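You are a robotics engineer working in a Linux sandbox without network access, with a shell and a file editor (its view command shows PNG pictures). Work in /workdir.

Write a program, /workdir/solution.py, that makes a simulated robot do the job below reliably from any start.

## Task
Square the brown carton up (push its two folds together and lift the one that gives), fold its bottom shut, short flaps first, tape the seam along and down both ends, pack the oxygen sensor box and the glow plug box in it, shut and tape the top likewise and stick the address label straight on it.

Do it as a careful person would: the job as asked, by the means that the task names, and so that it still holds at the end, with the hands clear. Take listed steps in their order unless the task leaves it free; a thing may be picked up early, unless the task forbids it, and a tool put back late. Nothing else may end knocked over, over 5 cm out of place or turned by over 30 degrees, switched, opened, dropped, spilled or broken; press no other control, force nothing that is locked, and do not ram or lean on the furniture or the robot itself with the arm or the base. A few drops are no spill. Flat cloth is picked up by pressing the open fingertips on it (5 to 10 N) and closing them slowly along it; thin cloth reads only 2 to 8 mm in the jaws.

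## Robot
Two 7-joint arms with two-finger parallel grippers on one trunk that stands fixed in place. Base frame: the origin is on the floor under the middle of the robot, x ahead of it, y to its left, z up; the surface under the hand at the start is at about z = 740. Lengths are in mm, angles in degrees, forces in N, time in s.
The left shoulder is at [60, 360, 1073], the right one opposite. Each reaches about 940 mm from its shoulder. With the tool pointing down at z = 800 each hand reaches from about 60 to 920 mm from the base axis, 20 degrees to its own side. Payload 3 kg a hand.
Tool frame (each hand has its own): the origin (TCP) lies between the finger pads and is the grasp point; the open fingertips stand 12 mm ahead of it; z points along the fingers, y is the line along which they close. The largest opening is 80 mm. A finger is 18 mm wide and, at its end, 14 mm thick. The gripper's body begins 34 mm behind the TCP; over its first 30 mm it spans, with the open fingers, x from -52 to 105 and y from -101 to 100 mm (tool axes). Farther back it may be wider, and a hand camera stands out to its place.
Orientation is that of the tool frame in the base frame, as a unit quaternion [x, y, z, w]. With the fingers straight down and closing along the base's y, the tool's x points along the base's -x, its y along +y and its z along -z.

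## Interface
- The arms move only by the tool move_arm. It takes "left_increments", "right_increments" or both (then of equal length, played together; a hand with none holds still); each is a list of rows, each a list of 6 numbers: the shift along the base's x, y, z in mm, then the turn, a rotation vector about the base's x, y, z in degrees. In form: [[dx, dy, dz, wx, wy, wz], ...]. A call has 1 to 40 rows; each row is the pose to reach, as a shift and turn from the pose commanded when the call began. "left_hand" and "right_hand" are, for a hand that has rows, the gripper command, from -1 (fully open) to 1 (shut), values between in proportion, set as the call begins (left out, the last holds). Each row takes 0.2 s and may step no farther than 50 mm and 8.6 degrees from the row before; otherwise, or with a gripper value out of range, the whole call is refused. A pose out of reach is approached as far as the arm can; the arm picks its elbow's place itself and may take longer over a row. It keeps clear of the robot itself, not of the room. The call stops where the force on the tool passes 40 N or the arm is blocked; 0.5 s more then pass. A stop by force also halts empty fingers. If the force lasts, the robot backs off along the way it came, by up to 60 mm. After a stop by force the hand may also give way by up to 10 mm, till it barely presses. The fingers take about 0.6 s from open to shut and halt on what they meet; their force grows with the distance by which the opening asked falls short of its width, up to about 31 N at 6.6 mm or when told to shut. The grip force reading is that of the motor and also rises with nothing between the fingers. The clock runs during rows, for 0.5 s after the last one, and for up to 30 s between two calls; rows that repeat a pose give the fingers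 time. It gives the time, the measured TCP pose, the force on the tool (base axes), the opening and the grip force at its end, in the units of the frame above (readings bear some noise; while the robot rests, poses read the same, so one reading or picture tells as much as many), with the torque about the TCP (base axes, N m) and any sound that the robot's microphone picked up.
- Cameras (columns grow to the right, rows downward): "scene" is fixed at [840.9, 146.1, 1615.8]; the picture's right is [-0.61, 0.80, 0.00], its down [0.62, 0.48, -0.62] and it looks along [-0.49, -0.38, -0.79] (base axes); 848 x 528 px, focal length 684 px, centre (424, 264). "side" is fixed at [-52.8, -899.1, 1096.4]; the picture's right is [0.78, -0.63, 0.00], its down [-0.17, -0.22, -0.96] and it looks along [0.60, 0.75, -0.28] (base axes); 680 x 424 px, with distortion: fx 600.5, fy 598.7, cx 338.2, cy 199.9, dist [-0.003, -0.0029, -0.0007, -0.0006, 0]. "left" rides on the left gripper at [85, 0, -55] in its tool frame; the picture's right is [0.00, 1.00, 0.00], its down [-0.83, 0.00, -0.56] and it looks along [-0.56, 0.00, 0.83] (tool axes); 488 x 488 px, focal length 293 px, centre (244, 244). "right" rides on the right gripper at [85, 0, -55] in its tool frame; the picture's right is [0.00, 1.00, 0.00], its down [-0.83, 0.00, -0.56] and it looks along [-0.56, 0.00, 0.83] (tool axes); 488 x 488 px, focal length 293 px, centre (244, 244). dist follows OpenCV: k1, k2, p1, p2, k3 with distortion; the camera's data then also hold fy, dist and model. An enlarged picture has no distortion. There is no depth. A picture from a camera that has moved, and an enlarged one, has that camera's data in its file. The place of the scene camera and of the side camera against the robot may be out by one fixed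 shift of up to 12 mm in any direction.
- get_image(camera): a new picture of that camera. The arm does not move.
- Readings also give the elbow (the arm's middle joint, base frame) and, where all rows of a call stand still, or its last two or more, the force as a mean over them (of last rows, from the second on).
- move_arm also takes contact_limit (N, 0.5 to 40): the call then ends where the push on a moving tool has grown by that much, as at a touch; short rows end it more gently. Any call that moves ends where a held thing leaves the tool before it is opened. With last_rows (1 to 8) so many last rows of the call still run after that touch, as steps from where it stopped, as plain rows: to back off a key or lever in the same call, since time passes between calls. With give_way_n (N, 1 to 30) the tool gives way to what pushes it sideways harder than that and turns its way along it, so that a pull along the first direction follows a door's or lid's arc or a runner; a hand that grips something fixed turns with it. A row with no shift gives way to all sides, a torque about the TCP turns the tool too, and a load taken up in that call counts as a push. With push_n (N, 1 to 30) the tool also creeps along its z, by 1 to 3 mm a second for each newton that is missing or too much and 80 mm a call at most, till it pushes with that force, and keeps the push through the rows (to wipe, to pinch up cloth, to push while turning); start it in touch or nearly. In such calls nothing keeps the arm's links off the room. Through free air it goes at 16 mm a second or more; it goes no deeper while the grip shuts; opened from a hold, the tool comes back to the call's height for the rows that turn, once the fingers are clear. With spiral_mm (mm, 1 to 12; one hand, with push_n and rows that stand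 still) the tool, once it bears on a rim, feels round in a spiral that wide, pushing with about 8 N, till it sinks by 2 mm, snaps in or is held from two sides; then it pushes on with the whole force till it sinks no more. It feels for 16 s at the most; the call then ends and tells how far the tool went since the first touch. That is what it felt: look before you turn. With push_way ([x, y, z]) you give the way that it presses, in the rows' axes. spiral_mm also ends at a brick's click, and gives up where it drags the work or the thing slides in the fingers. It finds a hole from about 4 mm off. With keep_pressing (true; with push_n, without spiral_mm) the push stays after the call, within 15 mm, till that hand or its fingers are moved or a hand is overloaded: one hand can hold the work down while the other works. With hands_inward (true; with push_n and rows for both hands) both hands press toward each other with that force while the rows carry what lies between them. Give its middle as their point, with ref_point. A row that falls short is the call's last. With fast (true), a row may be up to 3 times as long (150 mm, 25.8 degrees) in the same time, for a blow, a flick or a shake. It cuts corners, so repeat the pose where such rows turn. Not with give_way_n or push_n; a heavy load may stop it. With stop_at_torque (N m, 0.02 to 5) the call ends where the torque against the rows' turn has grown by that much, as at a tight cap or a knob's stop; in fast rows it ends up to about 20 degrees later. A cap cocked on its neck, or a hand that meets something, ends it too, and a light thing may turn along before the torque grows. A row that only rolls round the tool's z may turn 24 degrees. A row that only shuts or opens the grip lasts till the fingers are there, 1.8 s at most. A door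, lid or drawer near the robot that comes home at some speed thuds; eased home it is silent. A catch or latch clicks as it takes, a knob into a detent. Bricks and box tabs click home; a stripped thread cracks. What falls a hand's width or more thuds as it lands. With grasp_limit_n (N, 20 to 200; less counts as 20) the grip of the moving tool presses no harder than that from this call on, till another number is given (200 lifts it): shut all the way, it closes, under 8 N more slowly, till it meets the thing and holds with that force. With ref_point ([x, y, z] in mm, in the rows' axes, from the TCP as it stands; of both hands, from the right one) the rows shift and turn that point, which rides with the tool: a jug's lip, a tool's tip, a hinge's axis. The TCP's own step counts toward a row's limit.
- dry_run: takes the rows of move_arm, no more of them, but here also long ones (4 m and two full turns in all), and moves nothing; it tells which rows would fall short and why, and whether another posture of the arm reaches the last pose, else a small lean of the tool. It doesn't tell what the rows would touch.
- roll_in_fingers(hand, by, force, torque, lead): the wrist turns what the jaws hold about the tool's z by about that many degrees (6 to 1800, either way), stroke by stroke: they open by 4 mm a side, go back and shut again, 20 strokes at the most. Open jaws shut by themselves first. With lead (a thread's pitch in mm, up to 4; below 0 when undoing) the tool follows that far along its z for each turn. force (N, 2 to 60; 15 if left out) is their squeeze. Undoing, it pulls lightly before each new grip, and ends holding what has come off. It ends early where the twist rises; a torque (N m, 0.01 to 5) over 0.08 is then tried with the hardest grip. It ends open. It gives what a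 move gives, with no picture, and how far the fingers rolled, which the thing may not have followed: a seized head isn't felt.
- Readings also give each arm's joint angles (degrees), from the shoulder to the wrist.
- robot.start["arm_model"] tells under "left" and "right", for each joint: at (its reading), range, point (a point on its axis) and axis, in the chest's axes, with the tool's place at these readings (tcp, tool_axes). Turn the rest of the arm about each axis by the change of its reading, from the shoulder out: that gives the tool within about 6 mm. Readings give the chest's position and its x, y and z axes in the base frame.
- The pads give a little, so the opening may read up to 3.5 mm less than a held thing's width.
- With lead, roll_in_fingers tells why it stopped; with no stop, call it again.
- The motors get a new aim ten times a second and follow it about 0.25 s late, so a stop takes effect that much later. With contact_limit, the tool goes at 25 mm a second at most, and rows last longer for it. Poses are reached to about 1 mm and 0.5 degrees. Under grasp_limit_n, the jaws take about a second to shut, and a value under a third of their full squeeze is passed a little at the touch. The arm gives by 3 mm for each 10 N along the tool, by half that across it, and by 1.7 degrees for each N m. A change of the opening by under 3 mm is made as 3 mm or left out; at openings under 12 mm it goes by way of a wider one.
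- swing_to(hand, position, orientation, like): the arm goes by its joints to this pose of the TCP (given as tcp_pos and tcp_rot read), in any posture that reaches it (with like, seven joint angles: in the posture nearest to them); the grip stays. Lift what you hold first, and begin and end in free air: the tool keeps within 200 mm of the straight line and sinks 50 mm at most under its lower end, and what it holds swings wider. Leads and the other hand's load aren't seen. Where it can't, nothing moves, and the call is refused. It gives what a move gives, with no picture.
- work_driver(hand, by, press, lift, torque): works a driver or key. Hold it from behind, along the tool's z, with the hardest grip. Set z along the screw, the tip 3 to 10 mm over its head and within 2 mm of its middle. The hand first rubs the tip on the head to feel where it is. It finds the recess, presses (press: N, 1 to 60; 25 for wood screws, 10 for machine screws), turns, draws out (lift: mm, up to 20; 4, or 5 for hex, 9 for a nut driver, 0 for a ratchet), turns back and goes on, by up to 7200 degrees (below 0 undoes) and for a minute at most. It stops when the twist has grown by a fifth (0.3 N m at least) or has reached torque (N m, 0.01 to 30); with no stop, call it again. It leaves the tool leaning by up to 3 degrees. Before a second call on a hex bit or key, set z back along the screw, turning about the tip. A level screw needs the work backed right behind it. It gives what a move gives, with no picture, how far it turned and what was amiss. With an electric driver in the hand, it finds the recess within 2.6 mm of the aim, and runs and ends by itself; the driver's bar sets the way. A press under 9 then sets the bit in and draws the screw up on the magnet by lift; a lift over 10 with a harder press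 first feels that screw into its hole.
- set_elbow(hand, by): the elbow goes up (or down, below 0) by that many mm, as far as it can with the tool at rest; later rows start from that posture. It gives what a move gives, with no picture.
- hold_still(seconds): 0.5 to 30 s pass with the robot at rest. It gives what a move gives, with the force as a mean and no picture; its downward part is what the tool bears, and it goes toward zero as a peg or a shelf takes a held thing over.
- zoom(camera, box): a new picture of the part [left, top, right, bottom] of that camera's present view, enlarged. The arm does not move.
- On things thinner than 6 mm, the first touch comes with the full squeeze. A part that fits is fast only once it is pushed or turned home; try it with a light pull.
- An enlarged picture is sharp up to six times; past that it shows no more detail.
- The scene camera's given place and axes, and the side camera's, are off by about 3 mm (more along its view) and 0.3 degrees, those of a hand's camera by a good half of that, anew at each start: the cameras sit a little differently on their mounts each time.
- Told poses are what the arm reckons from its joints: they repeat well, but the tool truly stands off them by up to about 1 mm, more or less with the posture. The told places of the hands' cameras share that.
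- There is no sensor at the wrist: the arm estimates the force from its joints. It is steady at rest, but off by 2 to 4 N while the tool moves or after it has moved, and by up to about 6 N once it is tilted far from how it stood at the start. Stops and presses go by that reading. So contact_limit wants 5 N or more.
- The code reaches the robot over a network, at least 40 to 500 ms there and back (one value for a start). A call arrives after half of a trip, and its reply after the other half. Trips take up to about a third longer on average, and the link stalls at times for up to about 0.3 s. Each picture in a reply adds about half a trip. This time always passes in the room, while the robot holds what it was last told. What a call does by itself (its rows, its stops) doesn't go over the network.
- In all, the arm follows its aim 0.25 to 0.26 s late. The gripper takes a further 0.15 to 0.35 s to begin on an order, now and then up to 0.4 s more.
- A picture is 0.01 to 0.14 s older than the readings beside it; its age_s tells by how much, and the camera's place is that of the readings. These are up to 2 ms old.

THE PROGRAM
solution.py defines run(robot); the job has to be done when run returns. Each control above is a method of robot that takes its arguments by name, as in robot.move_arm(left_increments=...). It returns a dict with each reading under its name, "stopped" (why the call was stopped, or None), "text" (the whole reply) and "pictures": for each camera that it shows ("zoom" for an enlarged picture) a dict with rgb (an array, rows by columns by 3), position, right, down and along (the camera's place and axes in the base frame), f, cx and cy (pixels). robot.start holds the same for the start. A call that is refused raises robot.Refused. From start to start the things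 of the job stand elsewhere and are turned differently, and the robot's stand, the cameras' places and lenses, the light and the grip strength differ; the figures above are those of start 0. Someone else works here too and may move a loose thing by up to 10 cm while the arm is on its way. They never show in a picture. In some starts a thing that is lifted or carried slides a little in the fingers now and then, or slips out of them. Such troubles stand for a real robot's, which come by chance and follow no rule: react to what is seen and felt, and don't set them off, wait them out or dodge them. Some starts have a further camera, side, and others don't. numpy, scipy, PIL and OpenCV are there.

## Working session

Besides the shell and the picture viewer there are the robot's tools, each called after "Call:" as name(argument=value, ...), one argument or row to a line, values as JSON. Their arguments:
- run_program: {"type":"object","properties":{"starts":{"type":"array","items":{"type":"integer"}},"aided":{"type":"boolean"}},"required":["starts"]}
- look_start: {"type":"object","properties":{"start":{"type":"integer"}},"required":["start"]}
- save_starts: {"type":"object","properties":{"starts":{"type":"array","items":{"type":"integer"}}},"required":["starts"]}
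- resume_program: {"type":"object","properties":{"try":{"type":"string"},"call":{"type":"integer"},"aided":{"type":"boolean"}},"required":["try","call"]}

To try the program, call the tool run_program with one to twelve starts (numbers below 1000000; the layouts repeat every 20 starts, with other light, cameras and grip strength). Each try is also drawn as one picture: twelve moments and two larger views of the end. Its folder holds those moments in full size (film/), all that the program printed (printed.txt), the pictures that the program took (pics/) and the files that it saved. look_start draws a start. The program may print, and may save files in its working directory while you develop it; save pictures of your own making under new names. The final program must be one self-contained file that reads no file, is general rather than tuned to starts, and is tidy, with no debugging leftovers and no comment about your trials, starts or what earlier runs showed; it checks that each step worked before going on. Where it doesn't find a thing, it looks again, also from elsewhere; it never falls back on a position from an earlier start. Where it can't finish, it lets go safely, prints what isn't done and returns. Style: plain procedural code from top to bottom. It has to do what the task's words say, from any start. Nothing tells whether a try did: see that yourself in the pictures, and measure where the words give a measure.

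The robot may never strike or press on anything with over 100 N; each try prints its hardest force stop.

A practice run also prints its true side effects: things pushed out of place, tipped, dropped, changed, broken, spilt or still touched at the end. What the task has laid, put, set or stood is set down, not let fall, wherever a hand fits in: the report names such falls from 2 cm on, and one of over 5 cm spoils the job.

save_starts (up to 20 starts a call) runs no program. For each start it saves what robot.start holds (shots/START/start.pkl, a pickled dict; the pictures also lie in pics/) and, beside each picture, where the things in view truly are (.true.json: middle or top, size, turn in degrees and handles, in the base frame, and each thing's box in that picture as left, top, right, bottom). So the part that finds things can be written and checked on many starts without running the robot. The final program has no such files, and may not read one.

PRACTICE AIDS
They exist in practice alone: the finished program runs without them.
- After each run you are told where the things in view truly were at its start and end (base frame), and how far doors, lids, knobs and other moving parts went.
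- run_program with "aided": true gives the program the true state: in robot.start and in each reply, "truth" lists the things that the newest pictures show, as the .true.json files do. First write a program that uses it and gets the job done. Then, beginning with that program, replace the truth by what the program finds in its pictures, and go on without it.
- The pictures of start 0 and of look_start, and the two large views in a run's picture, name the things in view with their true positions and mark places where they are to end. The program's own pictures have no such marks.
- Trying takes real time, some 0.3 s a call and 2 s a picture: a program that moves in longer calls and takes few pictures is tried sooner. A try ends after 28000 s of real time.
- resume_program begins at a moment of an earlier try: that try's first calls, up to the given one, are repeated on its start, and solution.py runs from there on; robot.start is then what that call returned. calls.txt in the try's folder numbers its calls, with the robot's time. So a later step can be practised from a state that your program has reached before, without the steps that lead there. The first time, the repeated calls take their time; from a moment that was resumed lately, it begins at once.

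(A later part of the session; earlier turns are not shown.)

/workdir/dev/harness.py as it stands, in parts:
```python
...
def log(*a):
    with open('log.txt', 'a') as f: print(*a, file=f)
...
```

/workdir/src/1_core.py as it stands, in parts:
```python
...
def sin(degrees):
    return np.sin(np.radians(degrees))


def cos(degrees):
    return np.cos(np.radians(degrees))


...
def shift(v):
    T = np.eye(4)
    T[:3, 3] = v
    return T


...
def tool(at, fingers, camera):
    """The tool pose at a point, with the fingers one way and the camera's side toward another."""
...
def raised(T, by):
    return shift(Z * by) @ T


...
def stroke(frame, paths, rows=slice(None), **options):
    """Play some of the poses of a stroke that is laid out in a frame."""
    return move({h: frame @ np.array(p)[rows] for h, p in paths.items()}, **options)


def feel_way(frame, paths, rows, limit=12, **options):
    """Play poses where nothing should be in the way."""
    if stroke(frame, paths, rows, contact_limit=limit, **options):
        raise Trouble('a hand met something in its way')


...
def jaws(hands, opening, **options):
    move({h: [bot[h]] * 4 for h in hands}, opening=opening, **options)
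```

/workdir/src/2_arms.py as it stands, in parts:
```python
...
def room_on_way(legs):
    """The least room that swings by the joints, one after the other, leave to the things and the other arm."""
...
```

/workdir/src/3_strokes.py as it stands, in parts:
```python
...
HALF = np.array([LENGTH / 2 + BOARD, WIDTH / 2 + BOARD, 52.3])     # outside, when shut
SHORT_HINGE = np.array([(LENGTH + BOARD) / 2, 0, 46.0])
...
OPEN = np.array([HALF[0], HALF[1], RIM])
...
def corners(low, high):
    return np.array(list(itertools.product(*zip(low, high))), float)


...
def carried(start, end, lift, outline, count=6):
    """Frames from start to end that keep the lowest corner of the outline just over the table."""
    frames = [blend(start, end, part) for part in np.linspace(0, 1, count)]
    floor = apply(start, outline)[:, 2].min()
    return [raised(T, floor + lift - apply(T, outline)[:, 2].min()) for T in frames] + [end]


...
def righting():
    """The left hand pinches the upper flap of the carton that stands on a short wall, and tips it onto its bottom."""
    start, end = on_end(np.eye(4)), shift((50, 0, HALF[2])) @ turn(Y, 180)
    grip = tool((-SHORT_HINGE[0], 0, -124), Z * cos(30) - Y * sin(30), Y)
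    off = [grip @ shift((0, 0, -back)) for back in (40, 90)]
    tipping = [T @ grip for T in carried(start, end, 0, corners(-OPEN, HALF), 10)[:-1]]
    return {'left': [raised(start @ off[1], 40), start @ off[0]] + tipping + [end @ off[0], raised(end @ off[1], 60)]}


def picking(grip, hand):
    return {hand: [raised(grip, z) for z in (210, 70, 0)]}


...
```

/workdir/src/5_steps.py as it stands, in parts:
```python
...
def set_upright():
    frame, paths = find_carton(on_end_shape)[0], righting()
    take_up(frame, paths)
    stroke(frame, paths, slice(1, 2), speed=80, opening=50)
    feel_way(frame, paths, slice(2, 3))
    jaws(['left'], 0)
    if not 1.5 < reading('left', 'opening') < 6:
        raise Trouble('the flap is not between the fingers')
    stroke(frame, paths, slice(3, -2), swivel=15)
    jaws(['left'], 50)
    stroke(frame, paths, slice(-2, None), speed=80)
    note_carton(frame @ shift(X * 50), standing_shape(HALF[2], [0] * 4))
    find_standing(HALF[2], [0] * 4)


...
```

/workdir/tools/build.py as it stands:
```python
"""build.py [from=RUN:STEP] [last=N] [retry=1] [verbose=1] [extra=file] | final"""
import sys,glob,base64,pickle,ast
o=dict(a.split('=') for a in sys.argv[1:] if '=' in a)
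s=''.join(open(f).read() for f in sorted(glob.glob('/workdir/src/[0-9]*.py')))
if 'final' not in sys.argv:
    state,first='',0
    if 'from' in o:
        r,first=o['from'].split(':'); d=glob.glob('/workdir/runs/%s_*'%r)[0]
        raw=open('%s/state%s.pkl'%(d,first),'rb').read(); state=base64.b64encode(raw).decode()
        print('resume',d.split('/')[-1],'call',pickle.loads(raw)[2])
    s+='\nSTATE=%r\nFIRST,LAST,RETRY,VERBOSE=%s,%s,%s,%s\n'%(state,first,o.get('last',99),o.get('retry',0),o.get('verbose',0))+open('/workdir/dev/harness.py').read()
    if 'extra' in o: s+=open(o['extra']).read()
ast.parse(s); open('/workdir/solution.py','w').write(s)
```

View /workdir/out/t.png

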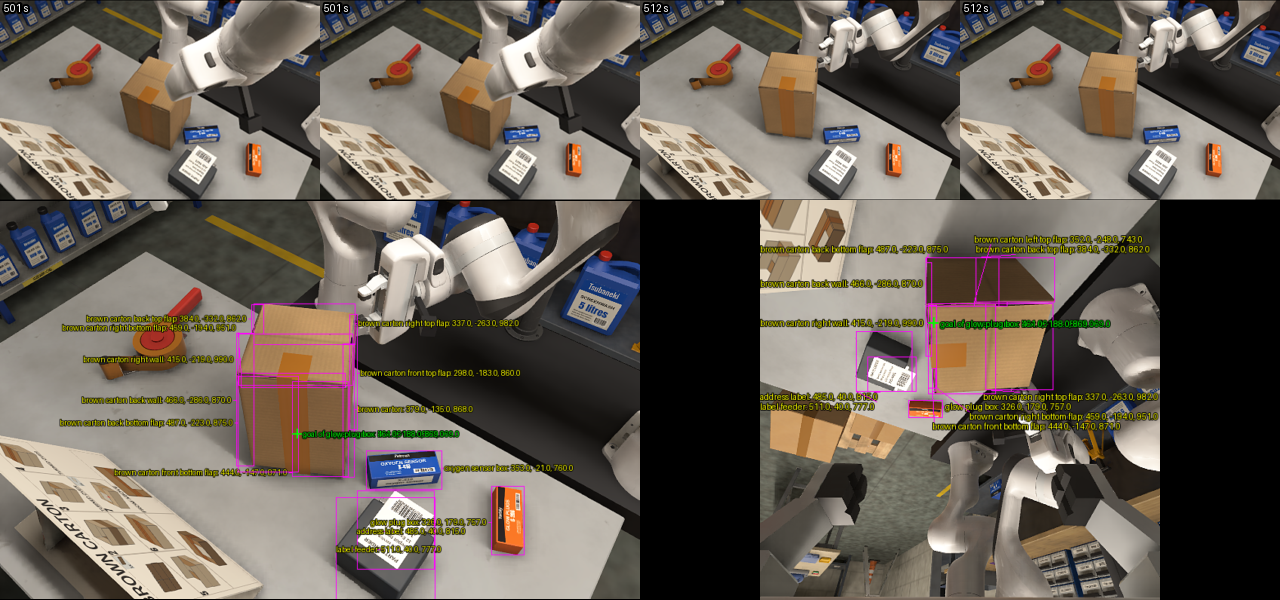

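```bash
cd /workdir && python3 - <<'E'
s=open('src/3_strokes.py').read()
a=s.index("    grip = tool((-SHORT_HINGE[0], 0, -124)"); b=s.index('def picking')
s=s[:a]+'''    grip = tool((-SHORT_HINGE[0], 30, -128), Z * cos(25) - Y * sin(25), Y)
    off = [grip @ shift((0, 0, -back)) for back in (40, 70)]
    tipping = [T @ grip for T in carried(start, end, 0, corners(-OPEN, HALF), 10)[:-1]]
    return {'left': [raised(start @ off[1], 170), start @ off[1], start @ off[0]] + tipping + [end @ off[0], raised(end @ off[1], 70)]}


'''+s[b:]
open('src/3_strokes.py','w').write(s)
s=open('src/5_steps.py').read()
s=s.replace("""    stroke(frame, paths, slice(1, 2), speed=80, opening=50)
    feel_way(frame, paths, slice(2, 3))
    jaws(['left'], 0)""","""    stroke(frame, paths, slice(1, 3), speed=80, opening=50)
    feel_way(frame, paths, slice(3, 4))
    jaws(['left'], 0)""").replace("stroke(frame, paths, slice(3, -2), swivel=15)","stroke(frame, paths, slice(4, -2), swivel=15)")
open('src/5_steps.py','w').write(s)
s=open('dev/harness.py').read()
s+='''
_travel=travel
def travel(goals):
    direct=[[(h, goals[h]) for h in order] for order in itertools.permutations(goals)]
    r=max(room_on_way(l) for l in direct)
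    if r<15: log('note direct room %.0f'%r)
    _travel(goals)
'''
open('dev/harness.py','w').write(s)
E
python3 tools/build.py from=088:9 verbose=1
```

```text
resume 088_start0 call 208
```

Call:
resume_program(
  try="088_start0",
  call=208,
  aided=true,
)

```text
start 0: the program ran to its end; ended at 536 s after 20 calls; force stops 0; side effects: none; picture: runs/089_start0/film.png
truly, at the start (base frame, mm): brown carton middle [370.0, -215.0, 742.0], turned -90.0 degrees; oxygen sensor box middle [353.0, -21.0, 760.0], turned 133.0 degrees; brown carton inside top [325.0, -215.0, 828.0], turned -90.0 degrees; glow plug box middle [326.0, 179.0, 757.0], turned -155.0 degrees; address label middle [485.0, 40.0, 815.0], turned -90.0 degrees; brown carton back top flap middle [464.0, -385.0, 752.0], turned to 0.0 degrees (shut 90.0, open 0.0); brown carton right top flap middle [460.0, -420.0, 745.0], turned to -0.0 degrees (shut 90.0, open 0.0); label feeder middle [511.0, 40.0, 777.0], turned -90.0 degrees; brown carton back wall middle [370.0, -385.0, 752.0], turned to 178.0 degrees (shut 90.0, open 0.0); brown carton right wall middle [370.0, -420.0, 745.0], turned to 2.0 degrees (shut 90.0, open 0.0); red tape gun middle [384.0, -636.0, 769.0], turned 10.0 degrees; leaflet middle [769.0, -300.0, 873.0], turned -90.0 degrees; brown carton front top flap middle [464.0, -215.0, 742.0], turned to 0.0 degrees (shut 90.0, open 0.0); brown carton back bottom flap middle [276.0, -385.0, 752.0], turned to 0.0 degrees (shut 90.0, open 0.0); brown carton right bottom flap middle [280.0, -420.0, 745.0], turned to -0.0 degrees (shut 90.0, open 0.0); brown carton left top flap middle [460.0, -180.0, 749.0], turned to 0.0 degrees (shut 90.0, open 0.0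)
truly, at the end (base frame, mm): brown carton middle [473.0, -84.0, 792.0], turned 8.0 degrees; oxygen sensor box middle [353.0, -21.0, 760.0], turned 133.0 degrees; brown carton inside top [484.0, -170.0, 748.0], turned 8.0 degrees; glow plug box middle [326.0, 179.0, 757.0], turned -155.0 degrees; address label middle [485.0, 40.0, 815.0], turned -90.0 degrees; brown carton front top flap middle [473.0, -84.0, 886.0], turned to 0.4 degrees (shut 90.0, open 0.0); brown carton back top flap middle [502.0, -255.0, 886.0], turned to -0.1 degrees (shut 90.0, open 0.0); brown carton left top flap middle [367.0, -186.0, 882.0], turned to 0.0 degrees (shut 90.0, open 0.0); brown carton right top flap middle [608.0, -153.0, 882.0], turned to 0.1 degrees (shut 90.0, open 0.0)
truly, parts that move: brown carton back top flap turns from 90 (shut) to 0 (open) degrees: 0 at the start, -2.8 to 1.4 on the way, -0.1 at the end; brown carton right top flap turns from 90 (shut) to 0 (open) degrees: -0 at the start, -0.2 to 0.1 on the way, 0.1 at the end; brown carton back wall turns from 90 (shut) to 0 (open) degrees: 178 at the start, 92.3 to 178 on the way, 92.3 at the end; brown carton right wall turns from 90 (shut) to 0 (open) degrees: 2 at the start, 2 to 87.7 on the way, 87.7 at the end; brown carton front top flap turns from 90 (shut) to 0 (open) degrees: 0 at the start, 0 to 13 on the way, 0.4 at the end; brown carton back bottom flap turns from 90 (shut) to 0 (open) degrees: 0 at the start, 0 to 90.3 on the way, 90.2 at the end; brown carton right bottom flap turns from 90 (shut) to 0 (open) degrees: -0 at the start, -0 to 91.5 on the way, 90 at the end; brown carton left top flap turns from 90 (shut) to 0 (open) degrees: 0 at the start, 0 to 0 on the way, 0 at the end
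DONE to 9 call 228
```

```bash
cd /workdir && wc -l src/*.py dev/harness.py && cat src/1_core.py src/2_arms.py
```

```text
  161 src/1_core.py
  230 src/2_arms.py
  255 src/3_strokes.py
  328 src/4_vision.py
  361 src/5_steps.py
  105 dev/harness.py
 1440 total
"""Erect, tape, pack, shut and label a carton with two arms.

Poses are 4 x 4 matrices in the base frame (mm). Each two-handed stroke is laid out in the
carton's own frame; a model of the arms then picks the place on the table where it fits.
"""
import itertools

import cv2
import numpy as np
from scipy.optimize import minimize
from scipy.spatial.transform import Rotation

X, Y, Z = np.eye(3)
HANDS = ('left', 'right')
SIDE = {'left': 1, 'right': -1}
TABLE = 740.0
GIVE = 0.28       # mm by which an arm yields to each newton

bot = {}      # the robot, its last reply, the poses commanded and the sounds heard
world = {}    # where things were last seen


class Trouble(Exception):
    """A step did not go as it should."""


# ------------------------------------------------------------------ geometry
def sin(degrees):
    return np.sin(np.radians(degrees))


def cos(degrees):
    return np.cos(np.radians(degrees))


def unit(v):
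    return np.asarray(v, float) / np.linalg.norm(v)


def shift(v):
    T = np.eye(4)
    T[:3, 3] = v
    return T


def turn(axis, degrees):
    T = np.eye(4)
    T[:3, :3] = Rotation.from_rotvec(np.radians(degrees) * np.asarray(axis, float)).as_matrix()
    return T


def place(x, y, azimuth, height=0.0):
    return shift((x, y, TABLE + height)) @ turn(Z, azimuth)


def tool(at, fingers, camera):
    """The tool pose at a point, with the fingers one way and the camera's side toward another."""
    T = shift(at)
    T[:3, 2] = unit(fingers)
    T[:3, 1] = unit(np.cross(fingers, camera))
    T[:3, 0] = np.cross(T[:3, 1], T[:3, 2])
    return T


def raised(T, by):
    return shift(Z * by) @ T


def azimuth(T):
    return np.degrees(np.arctan2(T[..., 1, 0], T[..., 0, 0]))


def apply(T, points):
    return points @ np.swapaxes(T[..., :3, :3], -1, -2) + T[..., None, :3, 3]


def twist(a, b):
    """The turn from pose a to pose b, as a rotation vector in degrees."""
    return np.degrees(Rotation.from_matrix(b[..., :3, :3] @ np.swapaxes(a[..., :3, :3], -1, -2)).as_rotvec())


def blend(a, b, part):
    T = np.array(a)
    T[..., :3, :3] = Rotation.from_rotvec(np.radians(twist(a, b)) * part).as_matrix() @ a[..., :3, :3]
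    T[..., :3, 3] += (b[..., :3, 3] - a[..., :3, 3]) * part
    return T


def filled(path, step, swivel):
    """The path with poses put in between; each of its entries is a stack of poses."""
    rows = [path[0]]
    for a, b in zip(path, path[1:]):
        way = np.linalg.norm(b[..., :3, 3] - a[..., :3, 3], axis=-1).max()
        count = int(np.ceil(max(1, way / step, np.linalg.norm(twist(a, b), axis=-1).max() / swivel)))
        rows += [blend(a, b, k / count) for k in range(1, count + 1)]
    return rows


# ------------------------------------------------------------------ moving
def call(control, **arguments):
    reply = getattr(bot['robot'], control)(**arguments)
    if 'left_tcp_pos' in reply:
        bot['reply'] = reply
    for line in reply.get('text', '').splitlines():
        if line.startswith('heard:'):
            bot['heard'] += line[6:].replace(',', ' ').split()
    return reply


def reading(hand, name):
    return np.array(bot['reply'][hand + '_' + name], float)


def measured(hand):
    T = shift(reading(hand, 'tcp_pos'))
    T[:3, :3] = Rotation.from_quat(reading(hand, 'tcp_rot')).as_matrix()
    return T


def move(paths, speed=50.0, swivel=25.0, opening=None, **options):
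    """Take the hands through their poses together, at no more than speed mm/s and swivel degrees/s."""
    hands = list(paths)
    keys = np.stack([[bot[h], *np.reshape(paths[h], (-1, 4, 4))] for h in hands], axis=1)
    rows = filled(keys, speed / 5, swivel / 5)[1:]
    size = min(40, int(850 / swivel))
    for first in range(0, len(rows), size):
        part = np.array(rows[first:first + size])
        for i, h in enumerate(hands):
            options[h + '_increments'] = np.hstack([part[:, i, :3, 3] - bot[h][:3, 3], twist(bot[h], part[:, i])]).round(3).tolist()
            if opening is not None:
                options[h + '_hand'] = 1 - opening / 40
        reply = call('move_arm', **options)
        short = 'out of reach' in reply['text']
        for i, h in enumerate(hands):
            bot[h] = measured(h) if reply['stopped'] or short or 'push_n' in options else part[-1, i]
            if 'push_n' in options and not reply['stopped']:
                bot[h][:3, 3] += np.array(options.get('push_way', bot[h][:3, 2])) * options['push_n'] * GIVE
        if reply['stopped'] and 'as much as was asked' in reply['stopped']:
            return True
        if reply['stopped'] or short:
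            raise Trouble(reply['stopped'] or 'a pose was out of reach')
    return False


def stroke(frame, paths, rows=slice(None), **options):
    """Play some of the poses of a stroke that is laid out in a frame."""
    return move({h: frame @ np.array(p)[rows] for h, p in paths.items()}, **options)


def feel_way(frame, paths, rows, limit=12, **options):
    """Play poses where nothing should be in the way."""
    if stroke(frame, paths, rows, contact_limit=limit, **options):
        raise Trouble('a hand met something in its way')


def nudge(hands, way, **options):
    return move({h: shift(way) @ bot[h] for h in hands}, **options)


def jaws(hands, opening, **options):
    move({h: [bot[h]] * 4 for h in hands}, opening=opening, **options)


# ------------------------------------------------------------------ a model of the arms
# Balls (x, y, z, radius) that cover a hand in its tool frame; the first four are its fingers.
HAND = np.array([(0, y, z, r) for y, z, r in ((-27, 2, 10), (27, 2, 10), (-33, -20, 12), (33, -20, 12))]
                + [(0, y, -52, 18) for y in range(-84, 85, 24)] + [(0, y, -76, 25) for y in range(-76, 77, 38)]
                + [(-39, 0, -60, 15), (-39, 0, -72, 15), (100, 0, -67, 19), (65, 0, -80, 14), (0, 0, -135, 48),
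                   (15, 68, -132, 27), (15, -68, -132, 27), (0, 0, -195, 52), (0, 0, -235, 54)], float)
NO_LOAD = np.zeros((0, 4))
USUAL_JOINTS = np.array([0, 0, 0, 120, 0, 60, -45.0])
REST = np.array([-20, -20, 0, 120, 0, 80, -20.0])


def load_arms(start):
    chest, axes = np.array(start['chest position']), np.array(start['chest axes']).T
    for h in HANDS:
        model = start['arm_model'][h]
        axis = np.array([unit(axes @ a) for a in model['axis']])
        tip = shift(chest + axes @ model['tcp'])
        tip[:3, :3] = Rotation.from_matrix(axes @ np.array(model['tool_axes']).T).as_matrix()
        bot[h, 'arm'] = dict(at=np.array(model['at']), range=np.array(model['range']).T, axis=axis, tip=tip,
                             point=np.array(model['point']) @ axes.T + chest, cross=np.array([np.cross(np.eye(3), a) for a in axis]))


def forward(hand, joints):
    """Tool poses, joint points and joint axes for rows of joint angles."""
    arm = bot[hand, 'arm']
    angle = (joints - arm['at'])[..., None, None]
    turns = np.eye(3) + sin(angle) * arm['cross'] + (1 - cos(angle)) * (arm['cross'] @ arm['cross'])
    T = np.tile(np.eye(4), (len(joints), 1, 1))
    points, axes = np.zeros((2, len(joints), 7, 3))
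    for i in range(7):
        points[:, i], axes[:, i] = T[:, :3, :3] @ arm['point'][i] + T[:, :3, 3], T[:, :3, :3] @ arm['axis'][i]
        T[:, :3, :3] = T[:, :3, :3] @ turns[:, i]
        T[:, :3, 3] = points[:, i] - T[:, :3, :3] @ arm['point'][i]
    return T @ arm['tip'], points, axes


def inverse(hand, joints, goals, rounds):
    """The least joint motion toward the goals, and by how many mm they are still missed."""
    low, high = bot[hand, 'arm']['range']
    for i in range(rounds + 1):
        T, points, axes = forward(hand, joints)
        M = goals[:, :3, :3] @ np.swapaxes(T[:, :3, :3], 1, 2)
        spin = (M - np.swapaxes(M, 1, 2))[:, [2, 0, 1], [1, 2, 0]] / 2
        size = np.linalg.norm(spin, axis=1) + 1e-9
        spin *= (np.arctan2(size, (np.trace(M, axis1=1, axis2=2) - 1) / 2) / size)[:, None]
        error = np.hstack([(goals[:, :3, 3] - T[:, :3, 3]) / 1000, spin])
        if i == rounds:
            return joints, np.linalg.norm(error * [1000, 1000, 1000, 200, 200, 200], axis=1)
        J = np.concatenate([np.cross(axes, T[:, None, :3, 3] - points) / 1000, axes], axis=2)
        for _ in range(2):
            change = np.degrees(J @ np.linalg.solve(np.swapaxes(J, 1, 2) @ J + 1e-5 * np.eye(6), error[..., None]))[..., 0]
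            J = J * ~((joints <= low) & (change < 0) | (joints >= high) & (change > 0))[..., None]
        change *= np.minimum(1, 30 / (np.abs(change).max(axis=1, keepdims=True) + 1e-9))
        joints = np.clip(joints + change, low, high)


def balls(hand, joints, load=NO_LOAD):
    """Balls that cover hand, load and arm (the six last are its fixed stand), for joint angles of any shape."""
    T, P, A = forward(hand, joints.reshape(-1, 7))
    ahead = A[:, 4] * np.sign(np.sum(A[:, 4] * (P[:, 4] - P[:, 3]), axis=1, keepdims=True))
    links = [(P[:, 4] - ahead * d - A[:, 5] * s * SIDE[hand], r) for d, s, r in
             ((0, 0, 58), (0, 70, 58), (65, 90, 34), (120, 82, 32), (175, 50, 48), (230, 0, 60), (310, 0, 60))]
    links += [(P[:, 3] + A[:, 3] * s, 62) for s in (-55, 55)] + [(P[:, 0] + (P[:, 2] - P[:, 0]) * t, 62) for t in (0.85, 0.6)]
    links += [(P[:, 0] + (P[:, 2] - P[:, 0]) * 0.35, 62)] + [(P[:, 1] + A[:, 1] * s, 62) for s in (-70, 70)]
    links += [(P[:, 0] - Z * d, 75) for d in (0, 100, 200)]
    held = np.vstack([HAND, load])
    middles = np.concatenate([apply(T, held[:, :3]), np.stack([c for c, r in links], axis=1)], axis=1)
    radii = np.r_[held[:, 3], [r for c, r in links]]
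    return middles.reshape(*joints.shape[:-1], -1, 3), radii


def gap(a, b):
    """The least distance between two sets of balls."""
    square = (a[0] ** 2).sum(-1)[..., :, None] + (b[0] ** 2).sum(-1)[..., None, :] - 2 * a[0] @ np.swapaxes(b[0], -1, -2)
    return (np.sqrt(np.maximum(square, 0)) - a[1][:, None] - b[1]).min(axis=(-1, -2))


def clearance(middles, radii, ignore=()):
    """The least distance of balls from the things that stand on the table."""
    least = np.full(middles.shape[:-2], 1000.0)
    for name, blocks in world['blocks'].items():
        for T, half in blocks if name not in ignore else ():
            out = np.abs((middles - T[:3, 3]) @ T[:3, :3]) - half
            distance = np.linalg.norm(np.maximum(out, 0), axis=-1) + np.minimum(out.max(axis=-1), 0)
            least = np.minimum(least, (distance - radii).min(axis=-1))
    return least


def lack(have, want):
    """A cost that is nil where there is as much room as wanted, and 10 where there is none."""
    return 10 * (np.maximum(want - have, 0) / want) ** 2


def other(hand):
    return HANDS[1 - HANDS.index(hand)]


def arm_now(hand):
    return balls(hand, reading(hand, 'joint angles'), bot[hand, 'load'])


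def follow(hand, rows, seeds, ignore=('carton',), load=NO_LOAD, beside=None):
    """For each column of rows of tool poses: the cost of the best posture that follows it, and its joint angles."""
    count = rows.shape[1]
    spread = np.random.default_rng(0).uniform(-1, 1, (seeds, 7)) * [50, 20, 50, 20, 110, 30, 0]
    spread[:2] = 0
    spread[:, 6] = np.resize([-75, 75], seeds)
    joints = np.tile(USUAL_JOINTS + spread, (count, 1))
    joints[:, 0] += np.repeat(np.degrees(np.arctan2(360 - rows[0, :, 1, 3] * SIDE[hand], rows[0, :, 0, 3])), seeds)
    goals = np.repeat(rows, seeds, axis=1)
    joints, miss = inverse(hand, joints, goals[0], 18)
    track = [joints]
    for goal in goals[1:]:
        joints, missed = inverse(hand, joints, goal, 3)
        miss = np.maximum(miss, missed)
        track.append(joints)
    track = np.array(track)
    low, high = bot[hand, 'arm']['range']
    cost = 10 * np.maximum(miss - 1, 0) + lack(np.minimum(track - low, high - track).min(axis=(0, 2)), 10)
    cost += np.maximum(np.abs(np.diff(track, axis=0, prepend=track[:1])).max(axis=(0, 2)) - 25, 0) / 2
    cost += np.abs(track[..., [0, 2]]).max(axis=(0, 2)) / 100
    alive = np.flatnonzero(cost < 100)
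    if len(alive):
        stand, rooms = arm_now(other(hand)), []
        for i, joints in enumerate(track[:, alive]):
            middles, radii = balls(hand, joints, load)
            moving, height = (middles[:, :-6], radii[:-6]), middles[..., 2] - radii - TABLE
            rooms.append([lack(clearance(*moving, ignore), 15), lack(height[:, 4:len(HAND)].min(axis=1), 15),
                          lack(height[:, -17:-8].min(axis=1), 50), lack(gap(moving, (stand[0][-6:], stand[1][-6:])), 30),
                          lack(gap((middles[:, :-15], radii[:-15]), (middles[:, -6:], radii[-6:])), 30)])
            if beside is not None:
                rooms[-1].append(lack(gap(moving, (beside[0][i, alive // seeds], beside[1])) + 5, 20))
        cost[alive] += np.max(rooms, axis=0).sum(axis=0)
    best = np.arange(count) * seeds + cost.reshape(count, seeds).argmin(axis=1)
    return cost[best], track[:, best]


def rehearse(paths, seeds=4, loads={}, **options):
    """The cost of playing paths together, and the joint angles. A path's entries are poses or stacks of alternatives."""
    hands = list(paths)
    keys = np.concatenate([np.reshape(paths[h], (len(paths[h]), -1, 4, 4)) for h in hands], axis=1)
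    rows = np.split(np.array(filled(keys, 70, 16)), len(hands), axis=1)
    total, tracks, beside = 0, {}, None
    for h, own in zip(hands, rows):
        cost, tracks[h] = follow(h, own, seeds, load=loads.get(h, NO_LOAD), beside=beside, **options)
        total = total + cost
        beside = balls(h, tracks[h], loads.get(h, NO_LOAD))
    return total, tracks


def at(frames, paths):
    """A stroke put into each of several frames."""
    return {h: np.asarray(frames) @ np.array(p)[:, None] for h, p in paths.items()}


def easiest(options, lay_out, **how):
    """The one of several options whose stroke the arms play most easily."""
    strokes = [lay_out(option) for option in options]
    cost = rehearse({h: np.stack([s[h] for s in strokes], axis=1) for h in strokes[0]}, **how)[0]
    return options[int(cost.argmin())]


# ------------------------------------------------------------------ going from one stroke to the next
def swing(hand, joints, halvings=2):
    """Go to a posture by the joints; a swing that is refused as a whole is tried in halves."""
    T = forward(hand, joints[None])[0][0]
    try:
        reply = call('swing_to', hand=hand, position=T[:3, 3].tolist(), like=joints.tolist(),
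                     orientation=Rotation.from_matrix(T[:3, :3]).as_quat().tolist())
    except bot['robot'].Refused:
        if not halvings:
            raise
        swing(hand, (reading(hand, 'joint angles') + joints) / 2, halvings - 1)
        return swing(hand, joints, halvings - 1)
    bot[hand] = measured(hand)
    if reply['stopped']:
        raise Trouble(reply['stopped'])


def room_on_way(legs):
    """The least room that swings by the joints, one after the other, leave to the things and the other arm."""
    now = {h: reading(h, 'joint angles') for h in HANDS}
    least = []
    for hand, joints in legs:
        middles, radii = balls(hand, np.linspace(now[hand], joints, 20), bot[hand, 'load'])
        moving = middles[:, :-6], radii[:-6]
        room = np.minimum(clearance(*moving), gap(moving, balls(other(hand), now[other(hand)], bot[other(hand), 'load'])) + 20)
        least.append(np.minimum(room, (moving[0][..., 2] - moving[1]).min(axis=1) - TABLE)[1:].min())
        now[hand] = joints
    return min(least)


def travel(goals):
    """Swing the arms to postures, directly where there is room, else by way of their rest."""
    direct = [[(h, goals[h]) for h in order] for order in itertools.permutations(goals)]
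    detours = [[(h, REST) for h in first] + legs
               for first in (['left'], ['right'], HANDS, HANDS[::-1]) for legs in direct]
    routes = [legs for legs in direct + detours if all(h in goals or not bot[h, 'busy'] for h, joints in legs)]
    refusal = None
    for attempt in range(4):
        legs = routes.pop(int(np.argmax([min(room_on_way(legs), 35) for legs in routes])))
        try:
            for hand, joints in legs:
                if np.abs(joints - reading(hand, 'joint angles')).max() > 1:
                    swing(hand, joints)
            return
        except bot['robot'].Refused as error:
            refusal = error
            if not routes:
                break
    raise Trouble('no way for the arm: %s' % refusal)


def rest(*hands):
    travel({h: REST for h in hands})


def take_up(frame, paths, **how):
    """Bring the hands to the start of a stroke, in postures that can play all of it."""
    cost, tracks = rehearse(at([frame], paths), seeds=40, **how)
    if cost[0] > 60:
        raise Trouble('the arms have no room for this')
    goals = {h: track[0, 0] for h, track in tracks.items()}
    for h in HANDS:
        if h not in goals and not bot[h, 'busy'] and gap(balls(other(h), tracks[other(h)]), arm_now(h)).min() < 60:
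            goals[h] = REST
    travel(goals)
    stroke(frame, paths, slice(1), speed=100)
```

```bash
cd /workdir && cat src/3_strokes.py
```

```text
# ------------------------------------------------------------------ the carton and the strokes that work it
# The carton's frame lies in the middle of its walls, x along the seam and z toward the end that is worked on.
BOARD = 3.5
LENGTH, WIDTH, FLAP = 240.0, 170.0, 86.0
HALF = np.array([LENGTH / 2 + BOARD, WIDTH / 2 + BOARD, 52.3])     # outside, when shut
SHORT_HINGE = np.array([(LENGTH + BOARD) / 2, 0, 46.0])
LONG_HINGE = np.array([0, (WIDTH + BOARD) / 2, 50.0])
RIM = 137.0                                                       # the height of open flaps
OPEN = np.array([HALF[0], HALF[1], RIM])
TIP, PAD = 12.0, 14.0                                             # a finger's reach past the TCP and its thickness

# The tape gun's frame lies in the middle of its outline, x toward the nose and z along the roll's axle.
ROLLER, ROLLER_RADIUS = np.array([141.5, -50.5, 0]), 12.0
ROLL, ROLL_RADIUS = np.array([36.0, 9.0, 0]), 53.5
GUN_HALF_HEIGHT = 29.0
GUN = np.array([(x, -16.5, 0, 16) for x in range(-140, -20, 25)] + [(105, -35, -10, 24), (141.5, -50.5, 14, 13), (141.5, -50.5, -14, 13)]
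               + [(36 + 26 * cos(a), 9 + 26 * sin(a), 0, 33) for a in range(0, 360, 60)], float)
GUN_GRIP = shift((-39, -16.5, 2)) @ turn(Y, -17) @ tool((0, 0, 0), -Z, -X)      # the hand leans toward the end of the handle
GUN_LOAD = np.column_stack([apply(np.linalg.inv(GUN_GRIP), GUN[:, :3]), GUN[:, 3]])

LABEL_LENGTH, LABEL_WIDTH, FEEDER_HEIGHT = 114.0, 76.0, 75.0


def corners(low, high):
    return np.array(list(itertools.product(*zip(low, high))), float)


def paired(rows):
    """Paths for both hands from rows of (left, right) poses."""
    return dict(zip(HANDS, map(list, zip(*rows))))


def pressing(middle, spot, camera):
    """The fingertips of both hands come down on a face, on either side of its middle."""
    return {h: [tool(middle + np.multiply(spot, SIDE[h]) + Z * (up + TIP), -Z, camera * SIDE[h]) for up in (170, 50, 9, 5)] for h in HANDS}


def flat_press():
    """A lying carton's frame is under the wall that stays down, x toward the left fold."""
    return pressing((-WIDTH / 2, 0, 2 * BOARD), (115, 0, 0), X)


def shut_press(height):
    return pressing(Z * (height + HALF[2]), (80, 66, 0), Y)


def drift(angle):
    """How far the carton is pushed to the right as it opens, which keeps its left wall off the left hand."""
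    return np.interp(angle, [15, 55, 90], [0, 30, 100])


def fold_poses(angle, squeeze):
    """Fingers at the two folds of a carton opened by an angle.

    The left wall rises against the back of the left hand; at last the right hand leans over till its back lies on the top."""
    fold = LENGTH / 2 - drift(angle)
    left = turn(Y, np.interp(angle, [60, 100], [0, 18])) @ tool((0, 0, TIP), -Z, X)
    left = raised(left, 2 - apply(left, np.array([[9, 0, TIP]]))[0, 2])
    back = apply(left, np.array([(-9, 0, TIP), (-52, 0, -46), (-52, 0, -81)]))
    wall = (np.maximum(back[:, 2] - BOARD, 0) * -cos(angle) + BOARD) / sin(angle)
    reach = max(BOARD * sin(angle) - back[0, 0], *(wall - back[:, 0])[1:])
    lean = np.interp(angle, [25, 70, 100], [0, 30, 48])
    out, down = np.array([-cos(lean), 0, sin(lean)]), np.array([-sin(lean), 0, -cos(lean)])
    corner = np.array([fold - LENGTH - WIDTH * cos(angle), 0, BOARD + WIDTH * sin(angle)])
    skin = BOARD * max(sin(angle - lean), sin(lean)) - squeeze
    return shift(X * (fold + reach - squeeze)) @ left, tool(corner + down * (7.4 - TIP) + out * (skin + 9), down, out)


def squaring(angle=2, squeeze=10.0):
    """Down beside the folds, squeeze, and lift the right fold until the walls stand."""
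    angles = [angle] + [a for a in (5, 8, 14, *range(20, 101, 10)) if a > angle + 2]
    rows = [[raised(T, z) for T in fold_poses(angle, -7)] for z in (200, 70, 0)]
    return paired(rows + [fold_poses(a, np.interp(a, [8, 20, 40], [squeeze, 3, 0.7])) for a in angles])


def overbending():
    """Board springs back, so the walls are pushed on well past square and eased back."""
    there = [fold_poses(a, 0.7)[1] for a in (100, 109, 118, 127, 136)]
    back = [shift(X * (drift(a) - drift(90))) @ fold_poses(a, -2.5)[1] for a in (130, 120, 110, 100, 90, 80)]
    return {'right': there + back + [shift(way) @ back[-1] for way in ((-30, 0, 50), (-50, 0, 150))]}


def trimming(angle):
    """Fingertips on the top of the lying carton draw it over the wall below."""
    top = WIDTH + 2 * BOARD + TIP
    return {'right': [tool((x, 0, top + up), -Z, -X) for x, up in ((-40, 120), (-40, 25), (-40, -1.5), (WIDTH * cos(angle) - 40, -1.5),
                                                                   (WIDTH * cos(angle) - 40, 25), (-40, 120))]}


def tips_on_walls(axis, spot, camera, clear):
    """Flat fingertips on two opposite walls, or that far clear of them."""
    return [tool(spot + axis * side * (HALF @ axis + TIP + clear), -axis * side, camera) for side in (1, -1)]


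def carried(start, end, lift, outline, count=6):
    """Frames from start to end that keep the lowest corner of the outline just over the table."""
    frames = [blend(start, end, part) for part in np.linspace(0, 1, count)]
    floor = apply(start, outline)[:, 2].min()
    return [raised(T, floor + lift - apply(T, outline)[:, 2].min()) for T in frames] + [end]


def rolling(start, end, axis, spot, camera, outline):
    """Squeeze two walls between the fingertips, roll the carton from start to end in the air and let go."""
    def hold(frame, clear, up=0):
        return [raised(frame @ T, up) for T in tips_on_walls(axis, spot, camera, clear)]
    rows = [hold(start, 35, 200), hold(start, 20), hold(start, 4), hold(start, -3.5)]
    rows += [hold(frame, -3.5) for frame in carried(start, end, 12, outline)]
    return paired(rows + [hold(end, 8), hold(end, 15, 70), hold(end, 40, 220)])


def standing_up(start, end):
    """From lying on a long wall to standing bottom up."""
    lying = start @ shift(Z * HALF[1]) @ turn(X, -90)
    return rolling(lying, end @ shift(Z * RIM), X, np.array([0, -55, 10]), Z - Y, corners(-OPEN, OPEN))


def on_end(frame):
    return frame @ shift(Z * HALF[0]) @ turn(Y, 90)


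def turning_on_end(start, end):
    """From standing bottom up to standing on a short wall, the open top toward the robot."""
    return rolling(start @ shift(Z * RIM), on_end(end), Y, np.array([-45, 0, 0]), Z - X, corners(-OPEN, HALF))


def carrying(start, end, flap, offset, spread, skew=0.0):
    """Pinch the two long flaps, carry the carton from start to end, squaring it on the way, and bend the flaps outward."""
    def hold(frame, up=0, out=0, along=offset, askew=0.0):
        return [frame @ tool((s * (along + flap * LONG_HINGE[1] * sin(askew)), flap * s * (LONG_HINGE[1] + out), RIM - 14 + up), -Z, X * s * offset)
                for s in (1, -1)]
    rows = [hold(start, up, askew=skew) for up in (120, 45, 0, 10)] + [hold(blend(start, end, 0.5), 10), hold(end, 10), hold(end)]
    if spread:
        return paired(rows + [hold(end, 0, 34), hold(end, 0, 34, 0), hold(end, -2, 85, 0), hold(end, 0, 45, 0), hold(end, 120, 45, 0)])
    return paired(rows + [hold(end, 120)])


def pinching(height, spread=False):
    return carrying(shift(Z * height), shift(Z * height), 1, 80, spread)


def flap_point(hinge, outward, angle, radius):
    """A point on the outer face of a flap that is folded in by an angle."""
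    return hinge + (Z * cos(angle) - outward * sin(angle)) * radius + (outward * cos(angle) + Z * sin(angle)) * BOARD / 2


def short_flap_folding(camera):
    """One finger of each open hand takes a short flap far past flat, so that it springs back to flat."""
    def poses(angle, radius, up=0):
        reach = 40 + (PAD if angle <= 90 else 0)
        return [tool(flap_point(SHORT_HINGE * (s, 1, 1), X * s, angle, radius) + (reach * s, -33 * camera, TIP + up), -Z, Y * camera)
                for s in (1, -1)]
    rows = [poses(-14, 62, 140), poses(-14, 62, 45)] + [poses(a, 62) for a in (-14, 0, 15, 30, 45, 60, 75, 90)]
    rows += [poses(a, r) for a, r in ((105, 46), (120, 42), (135, 39), (150, 38), (177, 38), (140, 40), (115, 40), (91, 40))]
    return paired(rows + [poses(91, 40, 40), poses(91, 40, 200)])


def long_flap_folding():
    def poses(angle, up=0):
        lean = np.interp(angle, [0, 90], [8, 25])
        both = []
        for s in (1, -1):
            T = tool((0, 0, 0), -Z * cos(lean) - Y * s * sin(lean), Y * s)
            face = Y * s * cos(angle) + Z * sin(angle)
            edges = apply(T, np.array([(-9, 0, TIP), (9, 0, TIP)]))
            point = flap_point(LONG_HINGE * (1, s, 1), Y * s, angle, 56) + (25 * s, 0, up)
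            both.append(shift(point - edges[0] + face * max(0, (edges[0] - edges[1]) @ face)) @ T)
        return both
    rows = [poses(-32, 140), poses(-32, 55)] + [poses(a) for a in (-32, -15, 0, 15, 30, 45, 60, 75, 95, 70, 50, 30)]
    return paired(rows + [poses(10, 130)])


def gun_at(x, height, lean):
    """The hand that holds the gun with its roller over the seam at x, the handle leaning the way it goes, toward -x."""
    return shift((x, 0, HALF[2] + height)) @ tool((0, 0, 0), -Y, X * sin(lean) - Z * cos(lean)) @ shift(-ROLLER) @ GUN_GRIP


def holding(x, height, y=0.0, camera=180.0):
    """The fingertips on both long flaps."""
    return tool((x, y, HALF[2] + TIP + height), -Z, (cos(camera), sin(camera), 0))


def taping():
    """The legs of laying the tape up one end, along the seam and down the other, as (left hand's keys, gun's keys).

    The left hand holds the carton ahead of the gun, makes way for it and then holds behind it.
    The gun yields in the fingers, so its way lies well inside the walls."""
    return {'start': ([(-90, 110)], [(160, 70, 0)]),
            'astride': ([(-90, 25)], []),
            'hold': ([(-90, -6)], []),
            'to wall': ([], [(148, -62, 0)]),
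            'up': ([], [(125, -62, 0), (125, -3, 0), (127, 9, 0), (119, 17, 0), (117, 17, 0)]),
            'on top': ([], [(117, 9.5, 0)]),
            'first part': ([], [(35, 9.5, -10)]),
            'make way': ([(-90, 45), (-90, 90, 220, 110)], []),
            'second part': ([], [(-55, 9.5, 25)]),
            'come back': ([(70, 90, 220, 40), (70, 20, 50, 40)], []),
            'hold again': ([(70, -6, 50, 40)], []),
            'down': ([], [(-122, 8.5, 30), (-132, 12, 44), (-140, 5, 58), (-139, -5, 58), (-127, -9, 58), (-127, -62, 58)]),
            'cut': ([], [(-131, -62, 41)]),
            'leave': ([(70, 30, 50, 40), (70, 110, 70, 40)], [(-165, -50, 41), (-165, 70, 30)])}


def taping_paths():
    rows = [[None, None]]
    for holds, guns in taping().values():
        for hold, gun in itertools.zip_longest(holds, guns):
            rows.append([holding(*hold) if hold else rows[-1][0], gun_at(*gun) if gun else rows[-1][1]])
    return dict(reversed(paired(rows[1:]).items()))


def righting():
    """The left hand pinches the upper flap of the carton that stands on a short wall, and tips it onto its bottom."""
    start, end = on_end(np.eye(4)), shift((50, 0, HALF[2])) @ turn(Y, 180)
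    grip = tool((-SHORT_HINGE[0], 30, -128), Z * cos(25) - Y * sin(25), Y)
    off = [grip @ shift((0, 0, -back)) for back in (40, 70)]
    tipping = [T @ grip for T in carried(start, end, 0, corners(-OPEN, HALF), 10)[:-1]]
    return {'left': [raised(start @ off[1], 170), start @ off[1], start @ off[0]] + tipping + [end @ off[0], raised(end @ off[1], 70)]}


def picking(grip, hand):
    return {hand: [raised(grip, z) for z in (210, 70, 0)]}


def box_grip(size, off_middle):
    """The tool pose on a box, in a frame under its middle with x along it; the camera is toward +x."""
    return tool((-off_middle, 0, size[2] - 9), -Z, X)


def packing(size, floor, camera):
    """A box goes in across the seam; the hand with its camera only just fits between the long walls."""
    return picking(tool((0, -33 * camera, floor + size[2] - 9), -Z, Y * camera), 'left')


def pitched(point, pitch):
    return tool(point, X * cos(pitch) - Z * sin(pitch), Y)


def peeling():
    """Taking the label by the end that sticks out, in a frame at that end with x along it."""
    points = (-50, 0, 160), (-32, 0, 40), (-30, 0, 0), (2, 0, 0), (8, 0, 20), (0, 0, 45), (-30, 0, 110), (-40, 0, 170)
    return {'left': [pitched(p, 47) for p in points]}


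def labelling():
    """The free end goes down first, then the middle; the right hand holds the carton while the fingers peel off."""
    def back(pitch):
        return Z * sin(pitch) - X * cos(pitch)
    far = np.array([LABEL_LENGTH / 2, HALF[1] / 2, HALF[2]])
    rows = [pitched(far + back(rest) * 76 + back(pitch) * 33 + Z * up, pitch) for pitch, rest, up in
            ((47, 57, 120), (47, 57, 25), (47, 50, -1), (50, 35, -1), (55, 20, -1), (62, 0, 1))]
    rows += [shift(way) @ rows[-1] for way in ((-12, 0, -6), (-45, 0, -6), (-55, 0, 110))]
    steady = [tool((95, -62, HALF[2] + TIP + up), -Z, -Y) for up in [130, 20] + [-2] * 6 + [130]]
    return {'left': rows, 'right': steady}
```

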